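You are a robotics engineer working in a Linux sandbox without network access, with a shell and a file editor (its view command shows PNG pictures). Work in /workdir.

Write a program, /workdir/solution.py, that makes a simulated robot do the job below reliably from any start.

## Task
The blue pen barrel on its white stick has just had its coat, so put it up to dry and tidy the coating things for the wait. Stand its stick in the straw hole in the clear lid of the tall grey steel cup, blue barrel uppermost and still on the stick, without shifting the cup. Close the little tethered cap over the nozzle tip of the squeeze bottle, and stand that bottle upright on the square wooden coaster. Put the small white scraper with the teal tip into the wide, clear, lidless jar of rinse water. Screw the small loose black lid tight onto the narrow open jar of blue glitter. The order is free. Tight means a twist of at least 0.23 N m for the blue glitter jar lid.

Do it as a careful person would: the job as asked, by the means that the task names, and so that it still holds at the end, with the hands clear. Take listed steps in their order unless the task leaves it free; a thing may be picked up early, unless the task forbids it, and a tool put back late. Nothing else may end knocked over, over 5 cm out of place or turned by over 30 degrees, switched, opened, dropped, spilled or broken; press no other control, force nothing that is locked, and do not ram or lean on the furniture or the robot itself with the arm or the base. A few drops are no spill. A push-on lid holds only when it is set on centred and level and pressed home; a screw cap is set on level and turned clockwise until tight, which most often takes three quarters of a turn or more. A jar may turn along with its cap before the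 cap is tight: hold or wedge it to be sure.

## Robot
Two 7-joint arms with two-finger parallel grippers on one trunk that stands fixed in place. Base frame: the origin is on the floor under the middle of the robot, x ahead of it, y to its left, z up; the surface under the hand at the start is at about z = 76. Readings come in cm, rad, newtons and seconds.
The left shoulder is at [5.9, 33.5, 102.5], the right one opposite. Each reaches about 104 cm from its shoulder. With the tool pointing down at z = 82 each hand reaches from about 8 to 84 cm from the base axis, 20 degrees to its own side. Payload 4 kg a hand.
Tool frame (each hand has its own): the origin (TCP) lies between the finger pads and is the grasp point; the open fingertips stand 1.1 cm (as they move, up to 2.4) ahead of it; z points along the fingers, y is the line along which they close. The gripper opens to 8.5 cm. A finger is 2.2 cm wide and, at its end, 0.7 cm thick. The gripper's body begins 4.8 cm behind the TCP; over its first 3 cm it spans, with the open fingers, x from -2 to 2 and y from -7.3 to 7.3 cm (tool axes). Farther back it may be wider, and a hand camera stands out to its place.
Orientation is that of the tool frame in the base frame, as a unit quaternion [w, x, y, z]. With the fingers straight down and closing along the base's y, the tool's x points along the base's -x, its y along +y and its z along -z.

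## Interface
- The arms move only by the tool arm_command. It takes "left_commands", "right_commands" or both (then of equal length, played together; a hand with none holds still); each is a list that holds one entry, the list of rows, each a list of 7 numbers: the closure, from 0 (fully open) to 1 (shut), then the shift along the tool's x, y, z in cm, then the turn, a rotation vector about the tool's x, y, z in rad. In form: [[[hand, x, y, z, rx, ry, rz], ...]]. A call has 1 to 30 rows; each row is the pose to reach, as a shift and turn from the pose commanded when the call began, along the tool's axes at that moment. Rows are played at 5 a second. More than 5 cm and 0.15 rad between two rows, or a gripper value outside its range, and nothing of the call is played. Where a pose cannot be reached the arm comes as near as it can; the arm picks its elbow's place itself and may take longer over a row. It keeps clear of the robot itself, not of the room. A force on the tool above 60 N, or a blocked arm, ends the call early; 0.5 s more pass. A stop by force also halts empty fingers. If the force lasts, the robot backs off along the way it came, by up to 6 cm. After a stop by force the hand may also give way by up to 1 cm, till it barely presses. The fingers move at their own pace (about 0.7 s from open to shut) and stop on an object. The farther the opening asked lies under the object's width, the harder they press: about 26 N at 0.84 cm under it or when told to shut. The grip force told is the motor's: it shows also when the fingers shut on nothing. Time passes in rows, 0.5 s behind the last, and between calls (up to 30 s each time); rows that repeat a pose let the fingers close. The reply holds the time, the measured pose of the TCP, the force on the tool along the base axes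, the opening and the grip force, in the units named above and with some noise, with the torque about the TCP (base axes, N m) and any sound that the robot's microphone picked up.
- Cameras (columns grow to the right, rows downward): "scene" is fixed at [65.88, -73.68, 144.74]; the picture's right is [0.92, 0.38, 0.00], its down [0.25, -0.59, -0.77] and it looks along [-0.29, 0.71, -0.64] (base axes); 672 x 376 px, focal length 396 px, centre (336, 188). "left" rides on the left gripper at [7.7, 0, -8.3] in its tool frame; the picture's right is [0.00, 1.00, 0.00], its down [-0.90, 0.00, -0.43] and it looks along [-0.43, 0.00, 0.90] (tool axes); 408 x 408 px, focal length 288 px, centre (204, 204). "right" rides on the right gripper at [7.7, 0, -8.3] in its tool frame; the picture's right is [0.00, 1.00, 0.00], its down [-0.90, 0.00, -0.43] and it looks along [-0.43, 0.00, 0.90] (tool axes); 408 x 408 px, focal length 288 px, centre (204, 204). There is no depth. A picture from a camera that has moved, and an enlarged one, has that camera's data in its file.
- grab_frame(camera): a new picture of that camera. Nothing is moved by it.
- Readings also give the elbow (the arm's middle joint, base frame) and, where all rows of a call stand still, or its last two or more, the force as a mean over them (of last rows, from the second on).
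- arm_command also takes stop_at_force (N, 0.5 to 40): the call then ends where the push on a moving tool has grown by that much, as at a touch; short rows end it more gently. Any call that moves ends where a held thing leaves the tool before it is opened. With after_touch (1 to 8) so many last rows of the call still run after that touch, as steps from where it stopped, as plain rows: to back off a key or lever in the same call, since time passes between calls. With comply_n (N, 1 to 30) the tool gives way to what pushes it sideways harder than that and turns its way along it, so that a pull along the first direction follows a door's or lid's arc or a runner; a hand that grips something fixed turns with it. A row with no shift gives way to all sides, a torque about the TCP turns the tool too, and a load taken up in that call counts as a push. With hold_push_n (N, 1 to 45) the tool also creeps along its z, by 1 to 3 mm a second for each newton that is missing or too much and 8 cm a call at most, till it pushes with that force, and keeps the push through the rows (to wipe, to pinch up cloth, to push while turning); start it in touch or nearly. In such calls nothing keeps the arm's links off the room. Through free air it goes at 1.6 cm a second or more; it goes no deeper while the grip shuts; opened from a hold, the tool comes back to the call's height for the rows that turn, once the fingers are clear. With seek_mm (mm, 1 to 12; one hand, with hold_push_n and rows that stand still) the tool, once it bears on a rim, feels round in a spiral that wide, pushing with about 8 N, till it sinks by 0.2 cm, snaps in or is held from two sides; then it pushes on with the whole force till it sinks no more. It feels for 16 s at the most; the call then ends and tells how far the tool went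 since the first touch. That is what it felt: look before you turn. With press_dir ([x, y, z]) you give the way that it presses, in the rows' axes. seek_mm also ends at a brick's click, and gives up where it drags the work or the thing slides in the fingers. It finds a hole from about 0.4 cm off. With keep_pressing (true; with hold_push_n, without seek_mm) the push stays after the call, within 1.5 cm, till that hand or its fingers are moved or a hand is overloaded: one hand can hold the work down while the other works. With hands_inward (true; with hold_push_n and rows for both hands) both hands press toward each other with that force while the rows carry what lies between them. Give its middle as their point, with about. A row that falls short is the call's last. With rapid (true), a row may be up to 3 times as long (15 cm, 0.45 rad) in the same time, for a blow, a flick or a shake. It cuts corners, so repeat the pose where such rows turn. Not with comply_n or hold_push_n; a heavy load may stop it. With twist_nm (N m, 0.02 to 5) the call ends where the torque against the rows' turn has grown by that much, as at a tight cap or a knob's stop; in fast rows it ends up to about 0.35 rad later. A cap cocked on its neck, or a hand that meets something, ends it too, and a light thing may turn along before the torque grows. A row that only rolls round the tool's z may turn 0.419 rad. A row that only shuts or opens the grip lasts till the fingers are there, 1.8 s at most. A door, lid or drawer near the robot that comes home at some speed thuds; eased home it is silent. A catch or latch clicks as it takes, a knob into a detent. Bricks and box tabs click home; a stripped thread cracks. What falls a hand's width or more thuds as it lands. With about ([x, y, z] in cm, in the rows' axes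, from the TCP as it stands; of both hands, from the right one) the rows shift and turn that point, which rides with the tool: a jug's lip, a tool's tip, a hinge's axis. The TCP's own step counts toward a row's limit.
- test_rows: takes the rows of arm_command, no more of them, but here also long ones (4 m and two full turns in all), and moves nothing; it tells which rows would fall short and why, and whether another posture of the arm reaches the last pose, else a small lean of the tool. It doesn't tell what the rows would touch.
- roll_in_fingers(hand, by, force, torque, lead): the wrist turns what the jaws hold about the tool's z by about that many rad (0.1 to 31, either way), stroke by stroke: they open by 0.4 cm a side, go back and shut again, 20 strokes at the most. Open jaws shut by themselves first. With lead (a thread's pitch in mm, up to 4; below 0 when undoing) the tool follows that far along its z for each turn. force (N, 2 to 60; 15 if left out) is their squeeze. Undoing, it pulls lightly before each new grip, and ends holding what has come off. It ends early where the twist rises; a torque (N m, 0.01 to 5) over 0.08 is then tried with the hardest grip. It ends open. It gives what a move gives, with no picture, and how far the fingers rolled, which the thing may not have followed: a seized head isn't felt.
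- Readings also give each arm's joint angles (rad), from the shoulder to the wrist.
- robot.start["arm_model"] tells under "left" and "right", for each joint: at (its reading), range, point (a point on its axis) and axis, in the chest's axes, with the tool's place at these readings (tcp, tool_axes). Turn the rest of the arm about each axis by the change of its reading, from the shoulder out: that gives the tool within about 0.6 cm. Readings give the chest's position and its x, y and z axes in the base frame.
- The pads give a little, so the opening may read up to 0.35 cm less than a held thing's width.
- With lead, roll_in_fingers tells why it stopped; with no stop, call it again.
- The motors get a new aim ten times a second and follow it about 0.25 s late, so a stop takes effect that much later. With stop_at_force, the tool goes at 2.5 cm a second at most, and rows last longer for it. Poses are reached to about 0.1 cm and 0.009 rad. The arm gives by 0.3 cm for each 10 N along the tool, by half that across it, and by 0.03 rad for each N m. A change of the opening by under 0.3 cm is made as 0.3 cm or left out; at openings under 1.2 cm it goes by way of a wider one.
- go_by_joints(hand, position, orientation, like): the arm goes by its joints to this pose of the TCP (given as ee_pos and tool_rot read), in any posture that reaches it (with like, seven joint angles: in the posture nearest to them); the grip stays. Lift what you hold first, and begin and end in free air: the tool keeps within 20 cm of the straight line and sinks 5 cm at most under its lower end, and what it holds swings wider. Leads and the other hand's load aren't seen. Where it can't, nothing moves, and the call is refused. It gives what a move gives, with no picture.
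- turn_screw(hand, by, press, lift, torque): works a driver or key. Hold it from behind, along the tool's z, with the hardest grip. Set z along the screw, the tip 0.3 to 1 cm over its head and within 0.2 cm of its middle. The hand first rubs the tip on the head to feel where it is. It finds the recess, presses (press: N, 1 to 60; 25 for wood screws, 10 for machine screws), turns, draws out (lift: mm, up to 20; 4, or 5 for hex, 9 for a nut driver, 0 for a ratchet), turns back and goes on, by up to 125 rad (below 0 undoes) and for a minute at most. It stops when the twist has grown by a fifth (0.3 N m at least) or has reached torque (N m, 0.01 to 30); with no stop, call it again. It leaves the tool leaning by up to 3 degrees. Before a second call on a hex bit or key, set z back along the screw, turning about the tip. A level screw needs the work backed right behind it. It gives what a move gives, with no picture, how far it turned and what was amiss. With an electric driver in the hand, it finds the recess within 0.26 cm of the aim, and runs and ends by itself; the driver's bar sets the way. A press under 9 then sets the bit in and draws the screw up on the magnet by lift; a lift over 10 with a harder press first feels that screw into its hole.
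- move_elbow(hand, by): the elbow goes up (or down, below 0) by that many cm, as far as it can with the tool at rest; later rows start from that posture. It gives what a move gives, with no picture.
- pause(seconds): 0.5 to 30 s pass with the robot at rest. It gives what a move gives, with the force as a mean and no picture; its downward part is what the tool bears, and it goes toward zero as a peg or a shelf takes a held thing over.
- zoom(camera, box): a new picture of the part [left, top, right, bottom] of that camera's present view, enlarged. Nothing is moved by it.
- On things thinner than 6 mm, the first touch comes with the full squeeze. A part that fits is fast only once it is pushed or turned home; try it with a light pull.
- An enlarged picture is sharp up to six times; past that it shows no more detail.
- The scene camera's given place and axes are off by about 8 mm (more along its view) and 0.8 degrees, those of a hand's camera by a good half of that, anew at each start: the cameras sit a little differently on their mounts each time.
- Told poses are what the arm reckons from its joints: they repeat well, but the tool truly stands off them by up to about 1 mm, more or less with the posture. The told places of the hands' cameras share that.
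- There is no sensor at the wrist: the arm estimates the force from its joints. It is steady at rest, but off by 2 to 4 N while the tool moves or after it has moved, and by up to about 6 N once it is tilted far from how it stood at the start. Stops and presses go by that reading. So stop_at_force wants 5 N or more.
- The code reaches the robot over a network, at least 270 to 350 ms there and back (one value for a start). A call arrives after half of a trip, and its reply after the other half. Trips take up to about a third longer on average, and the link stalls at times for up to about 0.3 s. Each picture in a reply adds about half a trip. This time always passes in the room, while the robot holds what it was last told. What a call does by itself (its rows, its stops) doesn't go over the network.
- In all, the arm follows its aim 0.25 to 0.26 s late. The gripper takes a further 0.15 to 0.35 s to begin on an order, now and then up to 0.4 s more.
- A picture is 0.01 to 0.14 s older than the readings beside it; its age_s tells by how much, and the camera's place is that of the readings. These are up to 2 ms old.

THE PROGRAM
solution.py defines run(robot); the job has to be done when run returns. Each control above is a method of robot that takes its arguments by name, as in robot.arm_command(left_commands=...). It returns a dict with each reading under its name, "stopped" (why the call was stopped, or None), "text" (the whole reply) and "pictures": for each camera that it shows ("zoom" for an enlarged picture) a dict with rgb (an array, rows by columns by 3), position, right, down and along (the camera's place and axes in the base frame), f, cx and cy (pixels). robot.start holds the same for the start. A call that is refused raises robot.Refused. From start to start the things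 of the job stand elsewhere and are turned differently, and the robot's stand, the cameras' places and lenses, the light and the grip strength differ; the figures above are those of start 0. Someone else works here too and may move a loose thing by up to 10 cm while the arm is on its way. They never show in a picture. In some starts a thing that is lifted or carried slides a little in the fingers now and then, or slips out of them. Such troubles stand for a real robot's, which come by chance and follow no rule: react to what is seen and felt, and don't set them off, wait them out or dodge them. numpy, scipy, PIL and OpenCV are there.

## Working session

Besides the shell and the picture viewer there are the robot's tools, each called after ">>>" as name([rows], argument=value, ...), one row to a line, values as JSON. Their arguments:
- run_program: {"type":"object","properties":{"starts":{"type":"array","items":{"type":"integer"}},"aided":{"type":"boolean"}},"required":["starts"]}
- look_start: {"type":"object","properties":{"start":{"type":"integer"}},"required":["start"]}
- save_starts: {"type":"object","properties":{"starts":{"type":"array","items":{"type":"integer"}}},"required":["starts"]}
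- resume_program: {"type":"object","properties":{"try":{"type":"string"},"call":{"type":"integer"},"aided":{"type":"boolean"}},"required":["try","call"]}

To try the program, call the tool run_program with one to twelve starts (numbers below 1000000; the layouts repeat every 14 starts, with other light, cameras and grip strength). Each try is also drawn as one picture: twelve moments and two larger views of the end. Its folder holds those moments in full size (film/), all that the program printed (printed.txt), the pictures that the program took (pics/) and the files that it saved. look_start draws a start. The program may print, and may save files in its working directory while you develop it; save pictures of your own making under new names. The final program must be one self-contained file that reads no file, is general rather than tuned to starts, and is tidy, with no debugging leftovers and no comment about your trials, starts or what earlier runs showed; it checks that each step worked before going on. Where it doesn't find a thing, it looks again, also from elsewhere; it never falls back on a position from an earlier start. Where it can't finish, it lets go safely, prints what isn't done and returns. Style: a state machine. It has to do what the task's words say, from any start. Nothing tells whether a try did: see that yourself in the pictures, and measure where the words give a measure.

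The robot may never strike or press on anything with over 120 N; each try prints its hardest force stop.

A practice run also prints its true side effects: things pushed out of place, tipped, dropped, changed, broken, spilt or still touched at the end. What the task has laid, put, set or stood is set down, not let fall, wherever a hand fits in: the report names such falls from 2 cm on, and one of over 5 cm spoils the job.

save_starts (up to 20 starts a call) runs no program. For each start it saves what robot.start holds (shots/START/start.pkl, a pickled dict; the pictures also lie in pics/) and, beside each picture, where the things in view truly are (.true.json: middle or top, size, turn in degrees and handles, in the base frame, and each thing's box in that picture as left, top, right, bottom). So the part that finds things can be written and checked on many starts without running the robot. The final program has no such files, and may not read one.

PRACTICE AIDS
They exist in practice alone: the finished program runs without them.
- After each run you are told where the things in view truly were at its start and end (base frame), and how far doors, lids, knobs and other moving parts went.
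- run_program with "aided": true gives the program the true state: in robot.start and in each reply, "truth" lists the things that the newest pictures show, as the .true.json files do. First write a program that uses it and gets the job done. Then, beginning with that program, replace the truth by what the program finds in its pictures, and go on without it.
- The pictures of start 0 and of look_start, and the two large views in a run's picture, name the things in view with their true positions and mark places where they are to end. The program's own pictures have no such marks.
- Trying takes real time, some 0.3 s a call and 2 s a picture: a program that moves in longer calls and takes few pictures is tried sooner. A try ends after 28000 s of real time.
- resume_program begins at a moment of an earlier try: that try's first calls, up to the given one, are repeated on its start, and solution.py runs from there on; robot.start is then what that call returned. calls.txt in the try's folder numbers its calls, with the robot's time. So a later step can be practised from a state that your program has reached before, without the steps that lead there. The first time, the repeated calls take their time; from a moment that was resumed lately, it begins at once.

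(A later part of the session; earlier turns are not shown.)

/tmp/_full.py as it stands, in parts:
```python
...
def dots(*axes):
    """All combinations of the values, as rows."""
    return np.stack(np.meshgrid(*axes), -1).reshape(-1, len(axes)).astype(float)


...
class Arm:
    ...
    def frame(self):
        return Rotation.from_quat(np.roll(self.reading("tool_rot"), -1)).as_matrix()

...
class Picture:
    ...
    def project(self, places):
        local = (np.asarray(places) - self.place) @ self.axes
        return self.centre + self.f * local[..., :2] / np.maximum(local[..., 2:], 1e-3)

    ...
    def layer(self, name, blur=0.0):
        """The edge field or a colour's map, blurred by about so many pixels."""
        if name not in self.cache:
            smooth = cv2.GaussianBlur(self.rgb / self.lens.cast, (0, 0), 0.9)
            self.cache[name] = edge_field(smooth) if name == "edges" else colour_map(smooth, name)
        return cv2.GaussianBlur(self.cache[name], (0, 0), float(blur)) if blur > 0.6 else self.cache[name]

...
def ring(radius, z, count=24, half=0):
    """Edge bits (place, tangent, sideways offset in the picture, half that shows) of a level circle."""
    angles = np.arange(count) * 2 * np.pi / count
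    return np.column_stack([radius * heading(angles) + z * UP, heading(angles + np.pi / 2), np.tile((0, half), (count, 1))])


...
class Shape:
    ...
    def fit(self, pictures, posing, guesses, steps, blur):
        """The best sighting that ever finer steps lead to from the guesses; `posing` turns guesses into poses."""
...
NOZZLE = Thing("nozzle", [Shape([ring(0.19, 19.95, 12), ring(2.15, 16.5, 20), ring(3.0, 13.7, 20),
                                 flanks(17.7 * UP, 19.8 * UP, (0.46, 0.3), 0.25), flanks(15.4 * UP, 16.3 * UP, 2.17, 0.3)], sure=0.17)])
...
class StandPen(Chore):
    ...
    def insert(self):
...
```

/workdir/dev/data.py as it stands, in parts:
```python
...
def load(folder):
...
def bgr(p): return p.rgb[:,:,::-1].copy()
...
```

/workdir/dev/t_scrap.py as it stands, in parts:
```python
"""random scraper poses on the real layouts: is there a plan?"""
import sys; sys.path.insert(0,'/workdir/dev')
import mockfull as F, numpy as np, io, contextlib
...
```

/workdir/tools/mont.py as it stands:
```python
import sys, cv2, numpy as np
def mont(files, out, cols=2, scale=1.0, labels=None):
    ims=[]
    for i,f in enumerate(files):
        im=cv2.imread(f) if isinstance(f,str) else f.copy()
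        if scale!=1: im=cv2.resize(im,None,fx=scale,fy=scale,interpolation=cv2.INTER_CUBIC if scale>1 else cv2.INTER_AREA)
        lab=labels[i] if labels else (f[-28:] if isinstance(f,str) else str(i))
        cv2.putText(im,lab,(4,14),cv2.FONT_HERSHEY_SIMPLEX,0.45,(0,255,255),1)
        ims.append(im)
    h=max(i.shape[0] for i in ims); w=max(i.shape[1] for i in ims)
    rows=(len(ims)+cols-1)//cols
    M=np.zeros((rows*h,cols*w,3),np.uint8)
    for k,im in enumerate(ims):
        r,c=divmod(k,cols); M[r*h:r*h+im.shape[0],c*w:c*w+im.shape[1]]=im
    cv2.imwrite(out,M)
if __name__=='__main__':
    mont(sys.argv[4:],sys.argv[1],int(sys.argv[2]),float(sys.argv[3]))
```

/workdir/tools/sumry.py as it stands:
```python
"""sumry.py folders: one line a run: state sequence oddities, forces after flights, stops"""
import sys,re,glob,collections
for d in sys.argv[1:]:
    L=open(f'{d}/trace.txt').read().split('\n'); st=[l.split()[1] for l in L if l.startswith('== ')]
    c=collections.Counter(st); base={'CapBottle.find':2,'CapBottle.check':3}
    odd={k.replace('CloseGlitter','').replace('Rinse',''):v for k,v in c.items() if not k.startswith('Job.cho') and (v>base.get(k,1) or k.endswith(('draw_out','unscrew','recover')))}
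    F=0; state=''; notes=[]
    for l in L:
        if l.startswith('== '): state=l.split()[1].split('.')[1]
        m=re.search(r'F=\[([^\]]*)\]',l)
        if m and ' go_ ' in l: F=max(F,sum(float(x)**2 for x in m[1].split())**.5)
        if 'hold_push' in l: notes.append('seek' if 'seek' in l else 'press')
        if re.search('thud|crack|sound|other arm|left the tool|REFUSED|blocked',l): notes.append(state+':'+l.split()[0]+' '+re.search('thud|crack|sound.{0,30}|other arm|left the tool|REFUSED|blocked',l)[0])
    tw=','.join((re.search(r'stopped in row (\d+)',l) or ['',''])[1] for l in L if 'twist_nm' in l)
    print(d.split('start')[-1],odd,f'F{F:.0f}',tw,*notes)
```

```bash
cd /workdir; python3 tools/sumry.py runs/016_*; awk '/== ShelveBottle.find/{f=1} f' runs/016_start43/trace.txt | awk '/== Job.survey/{exit} 1' | cut -c1-230
```

```text
43 {'Job.survey': 2, 'Jar.find': 3, 'Jar.hold': 2, 'Jar.draw_out': 1, 'Jar.return_jar': 2, 'ShelveBottle.find': 2, 'ShelveBottle.pick': 2, 'ShelveBottle.measure': 2, 'ShelveBottle.carry': 3, 'ShelveBottle.aim': 3, 'ShelveBottle.set_down': 2, 'ShelveBottle.check': 2, 'Job.recover': 1} F6 ,,,,3,2,3
44 {} F3 ,,4,,12,2,3
45 {'Jar.find': 3, 'Jar.hold': 2, 'Jar.draw_out': 1, 'Jar.return_jar': 2} F7 ,,,,3,2,2
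46 {'Jar.find': 2, 'Jar.hold': 2} F6 ,,,,3,2,2
47 {} F5 ,,,,3,2,3
48 {'Scraper.find': 2, 'Scraper.pick': 2, 'Scraper.draw_out': 1} F6 ,,,12,3,2
49 {'CapBottle.check': 4, 'CapBottle.sweep': 2} F6 ,,,,3,3,2 press
50 {} F6 ,,,,11,2,2
51 {'Jar.find': 3, 'Jar.hold': 2, 'Jar.draw_out': 1, 'Jar.return_jar': 2} F6 ,,,,3,2,2 press
52 {} F4 ,,,12,2,3
53 {'Jar.find': 3, 'Jar.hold': 2, 'Jar.draw_out': 1, 'Jar.return_jar': 2} F4 ,,,11,5,2
54 {} F5 ,,,12,3,2
== ShelveBottle.find cpu=35
[172 t=478.8] go_ r p=[ 42.37   1.24 102.87] F=[-1.7  0.2 -0.1] T=[-0.1  -0.37  0.04] w=8.53 gf=0.0 dq=0.03  
[173] grab_frame right #41
   fit coaster0 pics=[41] 1.04 at [60.33 11.36 76.  ] 0.0s
   fit coaster0 pics=[41] 1.04 at [60.33 11.35 76.  ] 0.1s
[174 t=482.1] go_ r p=[ 40.91  -9.63 105.69] F=[-0.2  1.5 -0.1] T=[-0.38 -0.07 -0.05] w=8.53 gf=0.2 dq=0.01  
[175] grab_frame right #42
   fit bottle0 pics=[42] 0.38 at [58.43 -7.8  76.  ] 0.1s
   fit bottle0 pics=[42] 0.38 at [58.43 -7.8  76.  ] 0.1s
== ShelveBottle.pick cpu=35
[176 t=484.2] arm r p=[ 40.9   -9.63 105.68] F=[-0.2  1.9 -0.6] T=[-0.33 -0.2  -0.14] w=8.53 gf=0.1  
[177 t=488.0] go_ r p=[ 55.23  -1.59 100.72] F=[ 1.  -0.3 -0.1] T=[ 0.07 -0.04 -0.18] w=8.53 gf=0.0 dq=0.02  
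[178 t=489.9] go_ r p=[53.89  0.14 91.07] F=[ 0.2  0.2 -0.5] T=[ 0.09  0.01 -0.24] w=8.53 gf=0.0 dq=0.02  
[179] grab_frame right #43
   fit bottle0 pics=[43] 0.46 at [58.4  -7.72 76.  ] 0.1s
   fit bottle0 pics=[43] 0.46 at [58.39 -7.72 76.  ] 0.1s
[180 t=495.7] arm r p=[58.23 -7.61 87.11] F=[-1.1  0.5  0.4] T=[0.04 0.01 0.  ] w=8.53 gf=0.1 {'stop_at_force': 12} 
[181] grab_frame right #44
   fit bottle0 pics=[44] 0.22 UNSURE at [58.35 -7.69 76.  ] 0.1s
   fit bottle0 pics=[44] 0.22 UNSURE at [58.35 -7.69 76.  ] 0.1s
[182 t=498.3] arm r p=[58.22 -7.59 87.08] F=[-1.   0.4  0.5] T=[0.06 0.01 0.  ] w=6.52 gf=0.1  
[183 t=500.1] arm r p=[58.25 -7.57 87.1 ] F=[-0.6  0.6  0. ] T=[-0.09  0.02 -0.04] w=6.08 gf=23.6  
[184 t=502.0] arm r p=[58.22 -7.52 91.07] F=[ 0.7  0.7 -4.8] T=[ 0.03 -0.04 -0.42] w=6.08 gf=23.8  
== ShelveBottle.measure cpu=36
[185 t=505.7] go_ l p=[ 30.15  50.16 109.66] F=[-1.  -0.5  0.5] T=[ 0.23 -0.23  0.07] w=6.55 gf=0.0 dq=0.01  
[186 t=510.2] go_ l p=[57.59 19.28 97.27] F=[0.6 0.8 1.8] T=[0.47 0.36 0.01] w=6.55 gf=0.1 dq=0.04  
[187] zoom left #45
   fit bottle0 pics=[45] 0.52 at [58.28 -7.67 80.03] 0.1s
   fit bottle0 pics=[45] 0.56 at [58.19 -7.82 79.91] 0.3s
== ShelveBottle.carry cpu=37
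[188 t=514.7] go_ l p=[ 29.99  50.   112.05] F=[ 0.4 -0.4  0.8] T=[0.08 0.25 0.06] w=6.55 gf=0.1 dq=0.05  
[189 t=521.6] arm r p=[59.56  5.44 91.47] F=[-1.3 -3.   4.3] T=[-0.27 -0.15 -0.02] w=6.08 gf=23.2 {'stop_at_force': 12} 
[190 t=525.1] arm r p=[60.12 11.32 91.36] F=[-1.  -2.7  4.5] T=[-0.37 -0.31  0.09] w=6.08 gf=23.5 {'stop_at_force': 12} 
== ShelveBottle.aim cpu=37
[191 t=528.5] go_ l p=[52.36 36.17 95.65] F=[0.1 0.8 1.7] T=[0.35 0.38 0.14] w=6.55 gf=0.1 dq=0.03  
[192] zoom left #46
[193] grab_frame right #47
   fit bottle0 pics=[46, 47] 0.20 UNSURE at [60.23 11.09 80.27] 0.1s
   fit bottle0 pics=[46, 47] 0.31 UNSURE at [62.81 10.19 78.33] 0.7s
   fit coaster0 pics=[46] 0.39 UNSURE at [59.65 11.86 76.  ] 0.0s
   fit coaster0 pics=[46] 1.11 at [59.98 16.39 76.  ] 0.1s
[194 t=535.2] go_ l p=[ 61.5   24.64 107.63] F=[-0.6 -0.2 -0.1] T=[ 0.06 -0.02  0.11] w=6.55 gf=0.0 dq=0.02  
[195 t=540.2] go_ l p=[ 56.53  12.9  114.21] F=[-0.2 -1.5  0. ] T=[0.3  0.04 0.11] w=6.55 gf=0.1 dq=0.02  
[196] grab_frame left #48
   fit coaster0 pics=[48] 0.46 UNSURE at [60.67 11.44 76.  ] 0.1s
   fit coaster0 pics=[48] 0.57 at [59.95 16.02 76.  ] 0.1s
[197 t=545.3] go_ l p=[ 51.36  20.48 110.25] F=[1.3 0.6 1.2] T=[0.17 0.26 0.06] w=6.55 gf=0.0 dq=0.03  
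[198 t=550.2] go_ l p=[50.55 34.67 99.48] F=[0.7 0.2 2.4] T=[0.35 0.4  0.07] w=6.55 gf=0.0 dq=0.01  
[199] grab_frame left #49
   fit coaster0 pics=[48, 49] 0.40 UNSURE at [59.97 10.56 76.  ] 0.1s
   fit coaster0 pics=[48, 49] 0.92 at [59.98 16.48 76.  ] 0.2s
   fit coaster0 pics=[48, 49] 0.92 at [59.98 16.48 76.  ] 0.2s
== ShelveBottle.carry cpu=40
[200 t=554.3] go_ l p=[ 29.92  49.96 112.03] F=[-0.2 -0.3  0.4] T=[0.14 0.14 0.09] w=6.55 gf=0.1 dq=0.06  
[201 t=559.6] arm r p=[57.19 17.57 92.77] F=[ 0.4 -0.8 -2.9] T=[ 0.1  -0.15 -0.09] w=6.08 gf=23.2 {'stop_at_force': 12} 
== ShelveBottle.aim cpu=40
[202 t=563.9] go_ l p=[58.84 42.54 95.64] F=[1.2 1.1 1.5] T=[ 0.35  0.32 -0.04] w=6.55 gf=0.2 dq=0.01  
[203] zoom left #50
[204] grab_frame right #51
   fit bottle0 pics=[50, 51] 0.31 UNSURE at [60.06 16.57 79.7 ] 0.1s
   fit bottle0 pics=[50, 51] 0.36 at [60.18 16.1  79.19] 0.5s
   fit coaster0 pics=[50] 0.83 at [59.93 16.48 76.  ] 0.0s
   fit coaster0 pics=[50] 0.83 at [59.94 16.48 76.  ] 0.1s
== ShelveBottle.set_down cpu=41
[205 t=568.9] arm r p=[60.55 16.02 92.76] F=[ 0.1 -0.9  0.2] T=[ 0.04 -0.1  -0.03] w=6.37 gf=0.6 {'stop_at_force': 12} 
[206 t=571.1] arm r p=[60.77 16.04 92.74] F=[-1.1 -0.4  0. ] T=[ 0.01 -0.42 -0.09] w=5.51 gf=5.2 {'stop_at_force': 5.5} ['stopped in row 6 (right hand): the force on the tool changed by as much as was asked']
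[207] grab_frame left #52
   fit coaster0 pics=[52] 0.74 at [59.92 16.57 76.  ] 0.0s
   fit coaster0 pics=[52] 0.74 at [59.92 16.57 76.  ] 0.1s
[208 t=574.5] arm r p=[60.65 15.98 92.74] F=[-0.2  0.  -1.1] T=[-0.1  -0.27 -0.03] w=8.53 gf=0.0  
[209 t=577.4] arm r p=[54.34 18.26 99.73] F=[ 0.3 -0.3 -1. ] T=[ 0.01 -0.12 -0.22] w=8.53 gf=0.1  
== ShelveBottle.check cpu=41
[210 t=581.8] go_ l p=[ 33.28  36.99 108.87] F=[ 0.5 -0.2  2.1] T=[0.16 0.36 0.18] w=6.55 gf=0.1 dq=0.05  
[211] grab_frame left #53
   fit coaster0 pics=[53] 0.82 at [59.85 16.51 76.  ] 0.1s
   fit coaster0 pics=[53] 0.82 at [59.86 16.5  76.  ] 0.2s
   fit bottle0 pics=[53] 0.67 at [59.6  14.12 76.8 ] 0.1s
!! TROUBLE the bottle does not show on the coaster
== Job.recover cpu=41
[212 t=585.7] go_ l p=[ 29.95  49.99 112.02] F=[ 0.2 -0.6  0.8] T=[0.19 0.06 0.09] w=6.55 gf=0.1 dq=0.07  
[213 t=587.2] arm l p=[ 29.96  49.97 112.01] F=[ 0.4 -0.7  1. ] T=[0.2  0.07 0.08] w=8.53 gf=0.1  
[214 t=590.4] go_ r p=[ 57.16 -27.52 109.75] F=[ 0.  -0.7 -0.3] T=[ 0.15  0.05 -0.08] w=8.53 gf=0.0 dq=0.01  
[215 t=593.6] go_ r p=[ 30.   -50.03 111.98] F=[ 1.4 -0.3 -0.2] T=[ 0.22  0.35 -0.21] w=8.53 gf=0.2 dq=0.01  
[216 t=594.6] arm r p=[ 30.   -50.02 111.98] F=[ 1.2 -0.3 -0.3] T=[ 0.22  0.34 -0.19] w=8.53 gf=0.1  
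```

```bash
cd /workdir; cat tools/pics.py; python3 tools/pics.py runs/016_start43 a.png 4 1 44 45 46 47 48 49 50 51 52 53; ls view | tail -3
```

```text
"""pics.py folder out cols scale idx..."""
import sys,pickle,cv2,numpy as np
d=pickle.load(open(f'/workdir/runs/{sys.argv[1]}/dump.pkl','rb'))
cols=int(sys.argv[3]); sc=float(sys.argv[4]); ims=[]
for i in sys.argv[5:]:
    p=d['pics'][int(i)]; im=cv2.imdecode(p['data']['rgb'],cv2.IMREAD_COLOR)[:,:,::-1]
    im=cv2.resize(im,(int(408*sc),int(408*sc)),interpolation=cv2.INTER_AREA if sc*408<im.shape[0] else cv2.INTER_CUBIC)
    cv2.putText(im,f"{i} {p['tag']}",(4,14),0,.45,(0,255,255),1); ims.append(im)
while len(ims)%cols: ims.append(0*ims[0])
cv2.imwrite('/workdir/view/'+sys.argv[2],np.vstack([np.hstack(ims[i:i+cols]) for i in range(0,len(ims),cols)]))
a.png
b.png
ortho.pngTraceback (most recent call last):
  File "/workdir/tools/pics.py", line 3, in <module>
    d=pickle.load(open(f'/workdir/runs/{sys.argv[1]}/dump.pkl','rb'))
                  ~~~~^^^^^^^^^^^^^^^^^^^^^^^^^^^^^^^^^^^^^^^^^^^^^^
FileNotFoundError: [Errno 2] No such file or directory: '/workdir/runs/runs/016_start43/dump.pkl'
```

View /workdir/view/a.png

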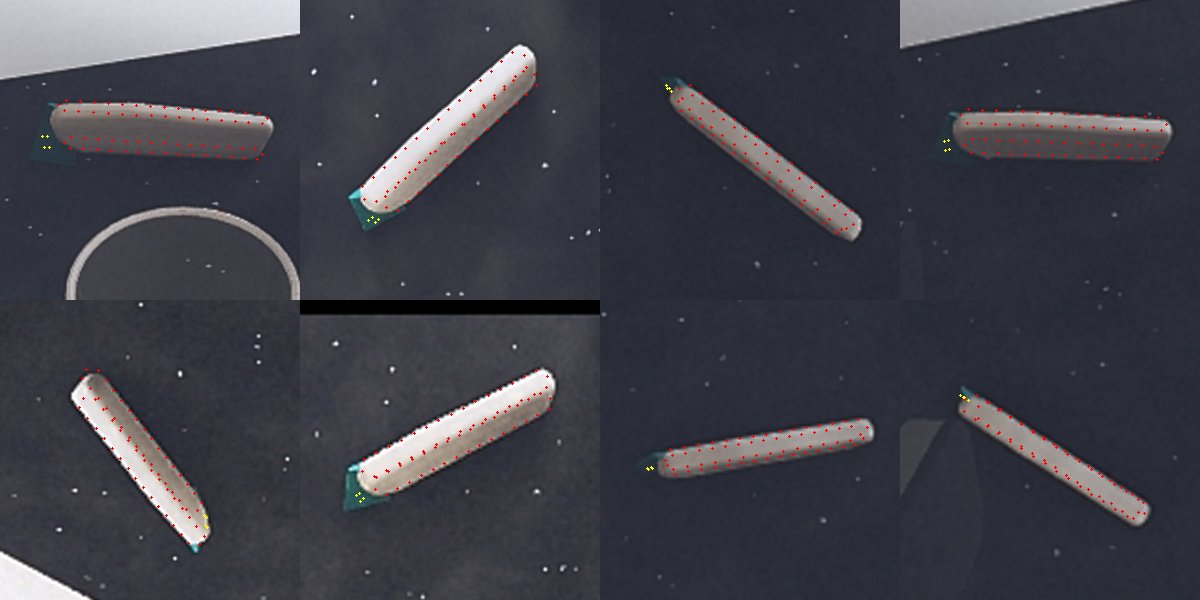

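```bash
cd /workdir; python3 tools/pics.py 016_start43 a.png 4 1 44 45 46 47 48 49 50 51 52 53
```

```text
(no output)
```

View /workdir/view/a.png

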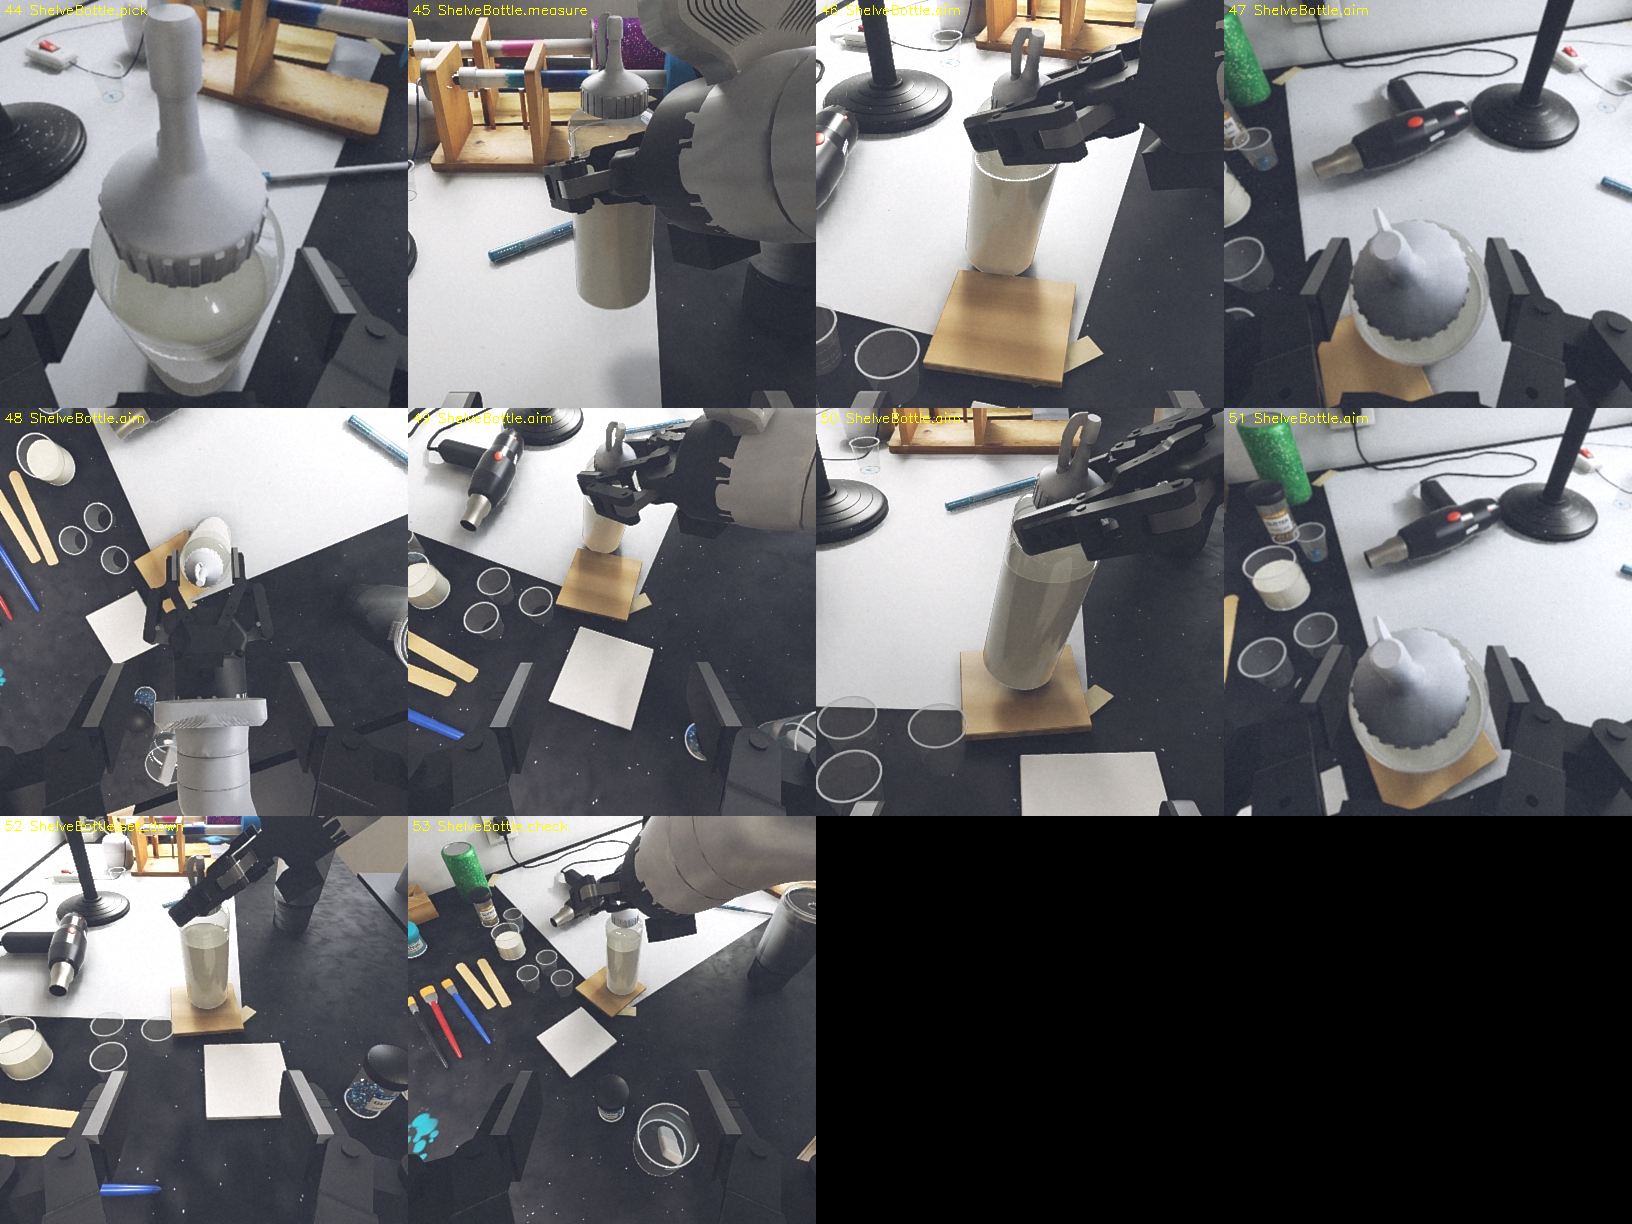

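```bash
cd /workdir; cat dev/data.py; cat tools/sub.py; grep -n "tipcap\|== CapBottle" runs/016_start49/trace.txt | cut -c1-150; echo; awk '/== CloseGlitterJar.find/{f=1} f' runs/016_start46/trace.txt | grep "==\|fit glit" | head -22 | cut -c1-120; echo;  awk '/== RinseScraper.carry/{f=1} f' runs/016_start53/trace.txt | awk '/== CloseG/{exit} 1' | cut -c1-200
```

```text
"""Load dumps with the classes of src/."""
import glob, pickle, sys, cv2, numpy as np
sys.path.insert(0,'/workdir/tools')
from mont import mont
np.set_printoptions(precision=2, suppress=True, linewidth=200)
_src='\n'.join(open(f).read() for f in sorted(glob.glob('/workdir/src/[a-d]*_*.py')))
open('/tmp/_all.py','w').write(_src)
exec(compile(_src,'/tmp/_all.py','exec'),globals())
def load(folder):
    d=pickle.load(open(f'/workdir/runs/{folder}/dump.pkl','rb'))
    out=[]; L={}
    for p in d['pics']:
        data=dict(p['data']); data['rgb']=cv2.imdecode(data['rgb'],cv2.IMREAD_COLOR)
        c=p['camera']
        if c not in L: L[c]=Lens(c,data['rgb']); L[c].mount=d['mounts'][c]
        q=Picture(data,L[c],p['balls']); q.camera=c; q.tag=p['tag']; q.truth=p['truth']; q.n=p['n']; q.hands=p['hands']; q.held=p.get('held')
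        out.append(q)
    return out,d
def bgr(p): return p.rgb[:,:,::-1].copy()
import util
def grid(p,o,ex,ey,xr,yr,s,step=1,lab=1):
    q=dict(position=p.place,right=p.axes[:,0],down=p.axes[:,1],along=p.axes[:,2],f=p.f,cx=p.centre[0]+.5,cy=p.centre[1]+.5,rgb=p.rgb)
    return util.gridview(q,o,ex,ey,xr,yr,s,step,lab)
def load_cal(folder,cal):
    P,d=load(folder); m=load(cal)[1]['mounts']
    for p in P: p.remount(m[p.camera])
    return P,d
def true_pose(name,t):
    c=lambda n:np.array(t[n]['centre'],float)
    if name=='scraper':
        a=t['silicone scraper']['yaw']*DEG; return c('silicone scraper')-.5*heading(a+np.pi/2),a+3*DEG
    if name=='pen':
        a=(t['pen stick']['yaw']-90)*DEG; return c('pen stick')+(STICK_GRIP-9.5)*heading(a),a
    if name=='cup': return c('clear cup lid')-[0,.4,0],None
    if name=='coaster': return c('wooden coaster'),t['wooden coaster']['yaw']*DEG
    return c({'water jar':'rinse water jar','glitter jar':'blue glitter jar','bottle':'squeeze bottle','black lid':'blue glitter jar lid'}[name]),None
def sub(path,a,b,n=1):
    path='/workdir/'+path
    s=open(path).read(); assert s.count(a)==n,(path,a,s.count(a)); open(path,'w').write(s.replace(a,b))
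def between(path,a,b,new):
    """replace from the start of a up to (not including) b"""
    path='/workdir/'+path
    s=open(path).read(); assert s.count(a)==1,(path,a,s.count(a)); i=s.index(a); j=s.index(b,i+1) if b else len(s); open(path,'w').write(s[:i]+new+s[j:])
169:== CapBottle.find cpu=28
175:== CapBottle.check cpu=29
185:   fit tipcap0 pics=[26, 27, 28] 0.27 at [64.82 -3.83 93.3 ] open=69 true=None 0.2s
186:== CapBottle.sweep cpu=30
201:== CapBottle.check cpu=30
210:   fit tipcap0 pics=[31, 32, 33] 0.36 at [64.73 -3.67 93.3 ] open=26 true=None 0.1s
211:== CapBottle.sweep cpu=31
225:== CapBottle.check cpu=32
235:   fit tipcap0 pics=[36, 37, 38] 0.41 at [64.77 -3.68 93.3 ] open=1 true=None 0.1s
301:== CapBottle.find cpu=37
308:== CapBottle.check cpu=37
318:   fit tipcap0 pics=[49, 50, 51] 0.31 at [60.26 13.36 94.1 ] open=0 true=None 0.1s

== CloseGlitterJar.find cpu=23
   fit glitter jar0 pics=[18] 0.93 at [30.7   0.93 76.  ] 0.0s
   fit glitter jar0 pics=[18] 0.93 at [30.71  0.92 76.  ] 0.0s
== CloseGlitterJar.hold cpu=24
   fit glitter jar0 pics=[20] 0.62 at [31.19  0.52 76.  ] 0.0s
   fit glitter jar0 pics=[20] 0.62 at [31.19  0.52 76.  ] 0.1s
   fit glitter jar0 pics=[21] 0.22 UNSURE at [31.06  0.46 76.  ] 0.0s
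   fit glitter jar0 pics=[21] 0.41 UNSURE at [42.49  0.35 76.  ] 0.0s
== CloseGlitterJar.find cpu=27
   fit glitter jar0 pics=[22] 0.94 at [30.72  0.89 76.  ] 0.1s
   fit glitter jar0 pics=[22] 0.94 at [30.71  0.88 76.  ] 0.1s
== CloseGlitterJar.hold cpu=28
   fit glitter jar0 pics=[24] 0.66 at [30.63  0.97 76.  ] 0.1s
   fit glitter jar0 pics=[24] 0.66 at [30.64  0.98 76.  ] 0.1s
   fit glitter jar0 pics=[25] 0.65 at [30.8   0.88 76.  ] 0.1s
   fit glitter jar0 pics=[25] 0.65 at [30.8   0.88 76.  ] 0.1s
== CloseGlitterJar.pick cpu=32
== CloseGlitterJar.carry cpu=33
== CloseGlitterJar.seat cpu=34
== CloseGlitterJar.tighten cpu=34
== CloseGlitterJar.release cpu=34
== CloseGlitterJar.return_jar cpu=34

== RinseScraper.carry cpu=22
[34 t=97.1] go_ r p=[ 57.04  19.72 134.62] F=[1.6 0.2 0.9] T=[0.01 0.41 0.06] w=2.16 gf=30.7 dq=0.07  
[35 t=101.6] go_ r p=[35.32 50.78 97.65] F=[ 2.7 -0.3 -0.3] T=[0.25 0.3  0.47] w=2.16 gf=30.5 dq=0.07  
== RinseScraper.aim cpu=22
[36 t=104.8] go_ l p=[ 11.54  55.17 119.73] F=[-2.3  0.   0.3] T=[ 0.05 -0.22 -0.15] w=8.52 gf=0.1 dq=0.01  
[37 t=107.9] go_ l p=[12.32 60.62 97.41] F=[-2.5 -0.1 -1.1] T=[ 0.15 -0.71 -0.05] w=8.52 gf=0.2 dq=0.01  
[38] zoom left #14
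[39] grab_frame right #15
   fit scraper0 pics=[14, 15] 0.68 UNSURE at [35.83 54.01 93.71] 0.1s
   fit scraper0 pics=[14, 15] 1.03 at [35.91 54.63 93.6 ] 0.4s
   fit water jar0 pics=[14] 0.63 at [36.   53.91 76.  ] 0.0s
   fit water jar0 pics=[14] 0.63 at [36.01 53.91 76.  ] 0.0s
== RinseScraper.sink cpu=23
[40 t=115.3] arm r p=[35.36 50.01 87.21] F=[3.  0.6 1.6] T=[-0.24  0.37  0.63] w=2.16 gf=30.5 {'stop_at_force': 12} 
[41 t=118.1] arm r p=[35.37 50.07 86.33] F=[2.5 0.8 1.9] T=[-0.03  0.15  0.29] w=2.16 gf=30.4 {'stop_at_force': 5.5} ['stopped in row 10 (right hand): the force on the tool changed by as much as was a
[42] grab_frame left #16
   fit water jar0 pics=[16] 0.55 at [35.86 54.03 76.  ] 0.0s
   fit water jar0 pics=[16] 0.55 at [35.87 54.04 76.  ] 0.0s
[43 t=121.5] arm r p=[35.25 50.05 86.39] F=[1.8 0.8 3.5] T=[-0.05  0.04  0.64] w=3.35 gf=0.0  
[44 t=125.0] arm r p=[34.86 46.1  96.54] F=[2.1 0.3 1. ] T=[-0.32  0.2   0.3 ] w=3.41 gf=0.0  
== RinseScraper.check cpu=23
[45 t=132.2] go_ r p=[32.14 42.59 96.98] F=[1.3 0.  0.7] T=[0.08 0.36 0.03] w=3.41 gf=0.0 dq=0.07  
[46] zoom right #17
== Job.chore_done cpu=23
== Job.choose cpu=23
```

```bash
cd /workdir; python3 tools/pics.py 016_start53 a.png 4 1 14 15 16 17;  python3 tools/pics.py 016_start46 b.png 4 1 20 21 24 25; python3 -c "
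import cv2,numpy as np
cv2.imwrite('view/a.png',np.vstack([cv2.imread('view/a.png'),cv2.imread('view/b.png')]))"; sed -n 186,200p runs/016_start49/trace.txt | cut -c1-170
```

```text
== CapBottle.sweep cpu=30
[120 t=323.9] go_ r p=[ 29.98 -50.01 111.99] F=[0.9 2.1 0. ] T=[-0.24 -0.02 -0.19] w=5.68 gf=0.0 dq=0.01  
[121 t=325.7] arm l p=[ 30.    50.01 112.  ] F=[-0.8  0.6  0.3] T=[ 0.04 -0.31  0.01] w=0.0 gf=18.2  
[122 t=328.6] go_ l p=[ 57.28  38.58 108.94] F=[-0.4 -0.5  1.8] T=[ 0.24 -0.08  0.01] w=0.0 gf=17.2 dq=0.01  
[123 t=331.6] go_ l p=[ 68.83  -1.13 101.55] F=[-2.8  0.2  0.1] T=[ 0.09 -0.48  0.16] w=0.0 gf=18.2 dq=0.02  
[124] grab_frame left #29
   fit bottle0 pics=[29] 0.41 at [63.96 -4.01 76.  ] 0.1s
   fit bottle0 pics=[29] 0.41 at [63.97 -4.02 76.  ] 0.1s
[125 t=336.2] arm l p=[68.86 -1.01 93.58] F=[-0.5 -0.5  1.6] T=[ 0.18 -0.05  0.13] w=0.0 gf=17.7 {'stop_at_force': 12} 
[126 t=342.4] arm l p=[65.87 -2.72 96.5 ] F=[-0.3  0.   0.8] T=[ 0.17 -0.18 -0.04] w=0.0 gf=12.2 {'stop_at_force': 12} 
[127 t=345.1] arm l p=[ 67.19  -1.91 103.49] F=[-1.  -0.5  0.5] T=[ 0.12 -0.22  0.14] w=0.0 gf=17.5  
[128 t=346.9] arm l p=[ 67.17  -1.93 103.42] F=[-1.1 -1.   0.3] T=[ 0.15 -0.25  0.13] w=8.48 gf=0.1  
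[129] grab_frame left #30
   fit bottle0 pics=[30] 0.43 at [63.98 -4.03 76.  ] 0.1s
   fit bottle0 pics=[30] 0.43 at [63.96 -4.03 76.  ] 0.1s
```

View /workdir/view/a.png

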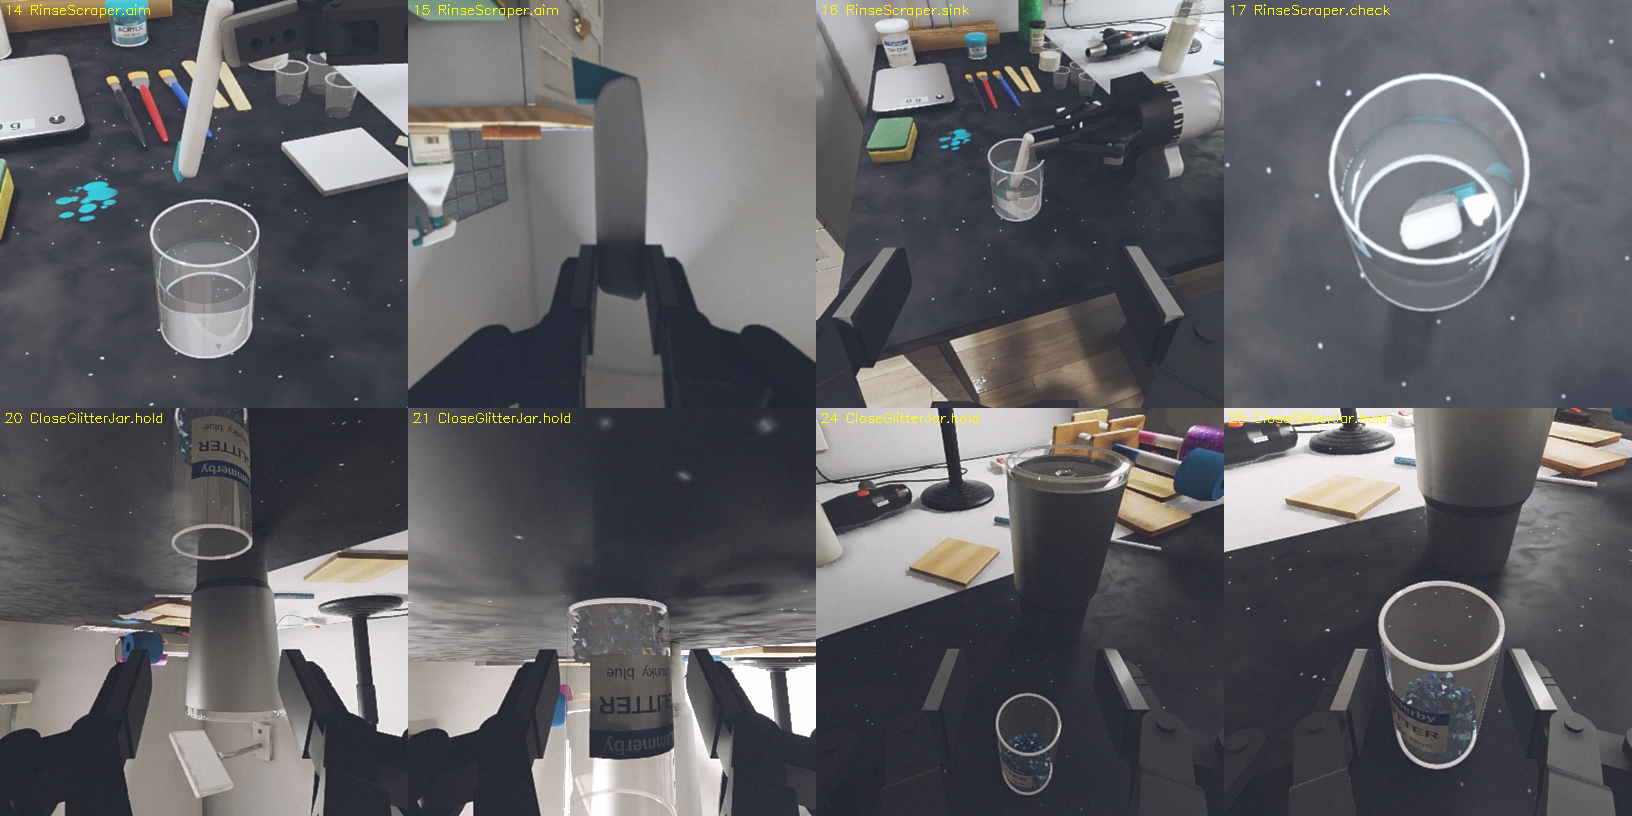

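```bash
cd /workdir; cat > dev/t_slide.py <<'E'
import sys,glob,os; sys.path.insert(0,'/workdir/dev')
from data import *
def mask_of(p,place,frame):
    pts=np.vstack([ring(2.2,15.1)[:,:3],ring(2.2,16.6)[:,:3]])
    m=np.zeros(p.grey.shape,np.uint8)
    cv2.fillConvexPoly(m,cv2.convexHull(p.project(place+pts@frame.T).astype(np.int32)),1); return cv2.dilate(m,np.ones((7,7)))>0
ims=[]
for f in sorted(glob.glob('/workdir/runs/01[36]_*')):
    P,d=load(os.path.basename(f)); ref=None
    for p in P:
        if p.tag=='ShelveBottle.pick': ref=p
        if p.tag=='ShelveBottle.aim' and p.camera in p.held:
            hp,hf,_=p.hands[p.camera]; _,pl,fr=p.held[p.camera]; place,frame=hp+hf@pl,hf@fr
            m=mask_of(p,place,frame); out=[]
            for blur in (1,2,4):
                a,b=ref.layer('edges',blur)[m],p.layer('edges',blur)[m]; out.append((a*b).sum()/np.sqrt((a*a).sum()*(b*b).sum()))
            sink=np.arange(-.3,4.5,.05); sh=NOZZLE.shapes[0]
            posing=lambda g:(place+g,np.repeat(frame[None],len(g),0))
            firm=sh.fit([p],posing,np.zeros((1,3)),(.1,.1,.1),.08)
            g=dots((-.2,0,.2),(-.2,0,.2),-np.arange(.7,4.5,.1)); sl=sh.fit([p],posing,g,(.1,.1,.05),.08)
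            print(os.path.basename(f),np.array(out),f'firm {firm.score:.2f} {firm.place-place} sunk {sl.score:.2f} {sl.place-place}')
            im=bgr(p); im[cv2.morphologyEx(m.astype(np.uint8),cv2.MORPH_GRADIENT,np.ones((2,2)))>0]=(0,0,255); ims.append(im[40:340,54:354])
ims=ims[:18]
while len(ims)%6: ims.append(0*ims[0])
cv2.imwrite('/workdir/view/a.png',np.vstack([np.hstack(ims[i:i+6]) for i in range(0,len(ims),6)]))
E
python3 dev/t_slide.py
```

```text
013_start31 [0.53 0.57 0.58] firm 0.23 [ 0.07 -0.07 -0.09] sunk 0.14 [ 0.32 -0.26 -2.06]
013_start32 [0.51 0.58 0.64] firm 0.08 [ 0.09  0.09 -0.02] sunk 0.17 [-0.09 -0.16 -0.73]
013_start33 [0.53 0.58 0.63] firm 0.22 [ 0.05  0.06 -0.1 ] sunk 0.23 [ 0.18  0.06 -0.96]
013_start34 [0.44 0.59 0.76] firm 0.29 [ 0.02 -0.    0.  ] sunk 0.16 [ 0.32  0.04 -1.98]
013_start35 [0.27 0.35 0.46] firm 0.22 [ 0.04  0.06 -0.14] sunk 0.18 [ 0.26  0.15 -1.37]
013_start36 [0.78 0.84 0.89] firm 0.24 [ 0.15 -0.03 -0.06] sunk 0.19 [ 0.18  0.28 -0.71]
013_start37 [0.35 0.42 0.49] firm 0.19 [-0.13  0.03 -0.02] sunk 0.21 [ 0.14  0.04 -1.09]
013_start38 [0.44 0.55 0.7 ] firm 0.31 [ 0.07 -0.05  0.04] sunk 0.23 [ 0.23  0.1  -1.55]
013_start39 [0.55 0.63 0.68] firm 0.21 [-0.12  0.13 -0.05] sunk 0.24 [ 0.    0.16 -1.26]
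013_start40 [0.59 0.7  0.81] firm 0.18 [ 0.01 -0.03 -0.12] sunk 0.14 [ 0.25  0.08 -1.91]
013_start41 [0.6  0.65 0.71] firm 0.30 [ 0.03 -0.09 -0.04] sunk 0.19 [ 0.3  -0.03 -0.74]
013_start42 [0.46 0.59 0.73] firm 0.24 [-0.05  0.09  0.01] sunk 0.21 [-0.05 -0.02 -0.74]
016_start43 [-0.04 -0.05 -0.06] firm 0.10 [-0.09 -0.   -0.03] sunk 0.17 [ 0.17 -0.07 -4.47]
016_start43 [0.15 0.21 0.32] firm 0.26 [-0.03 -0.09 -0.11] sunk 0.21 [ 0.26 -0.12 -0.64]
016_start43 [0.45 0.62 0.81] firm 0.25 [-0.05 -0.08 -0.11] sunk 0.20 [-0.08  0.07 -0.64]
016_start44 [0.26 0.35 0.5 ] firm 0.10 [ 0.07 -0.07  0.01] sunk 0.15 [-0.35  0.17 -4.  ]
016_start45 [0.32 0.42 0.59] firm 0.24 [ 0.13  0.02 -0.03] sunk 0.23 [ 0.33 -0.21 -1.01]
016_start46 [0.54 0.6  0.65] firm 0.27 [-0.01  0.03 -0.06] sunk 0.22 [-0.36  0.25 -1.18]
016_start47 [0.41 0.53 0.64] firm 0.12 [-0.02 -0.12 -0.05] sunk 0.18 [ 0.34  0.29 -0.73]
016_start48 [0.3  0.42 0.64] firm 0.18 [-0.03  0.15  0.09] sunk 0.16 [ 0.09  0.09 -1.11]
016_start49 [0.35 0.47 0.58] firm 0.22 [-0.08  0.07  0.05] sunk 0.19 [-0.2   0.15 -0.82]
016_start50 [0.67 0.75 0.81] firm 0.22 [-0.02 -0.01 -0.09] sunk 0.23 [ 0.02 -0.2  -1.44]
016_start51 [0.12 0.17 0.25] firm 0.32 [-0.07  0.04 -0.13] sunk 0.29 [ 0.06 -0.02 -0.65]
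016_start52 [0.54 0.65 0.76] firm 0.28 [-0.    0.    0.02] sunk 0.22 [-0.03  0.07 -0.83]
016_start53 [0.37 0.46 0.56] firm 0.19 [-0.1  -0.04  0.02] sunk 0.23 [-0.14  0.15 -0.7 ]
016_start54 [0.61 0.72 0.82] firm 0.23 [ 0.06  0.05 -0.11] sunk 0.16 [ 0.17 -0.   -0.72]
```

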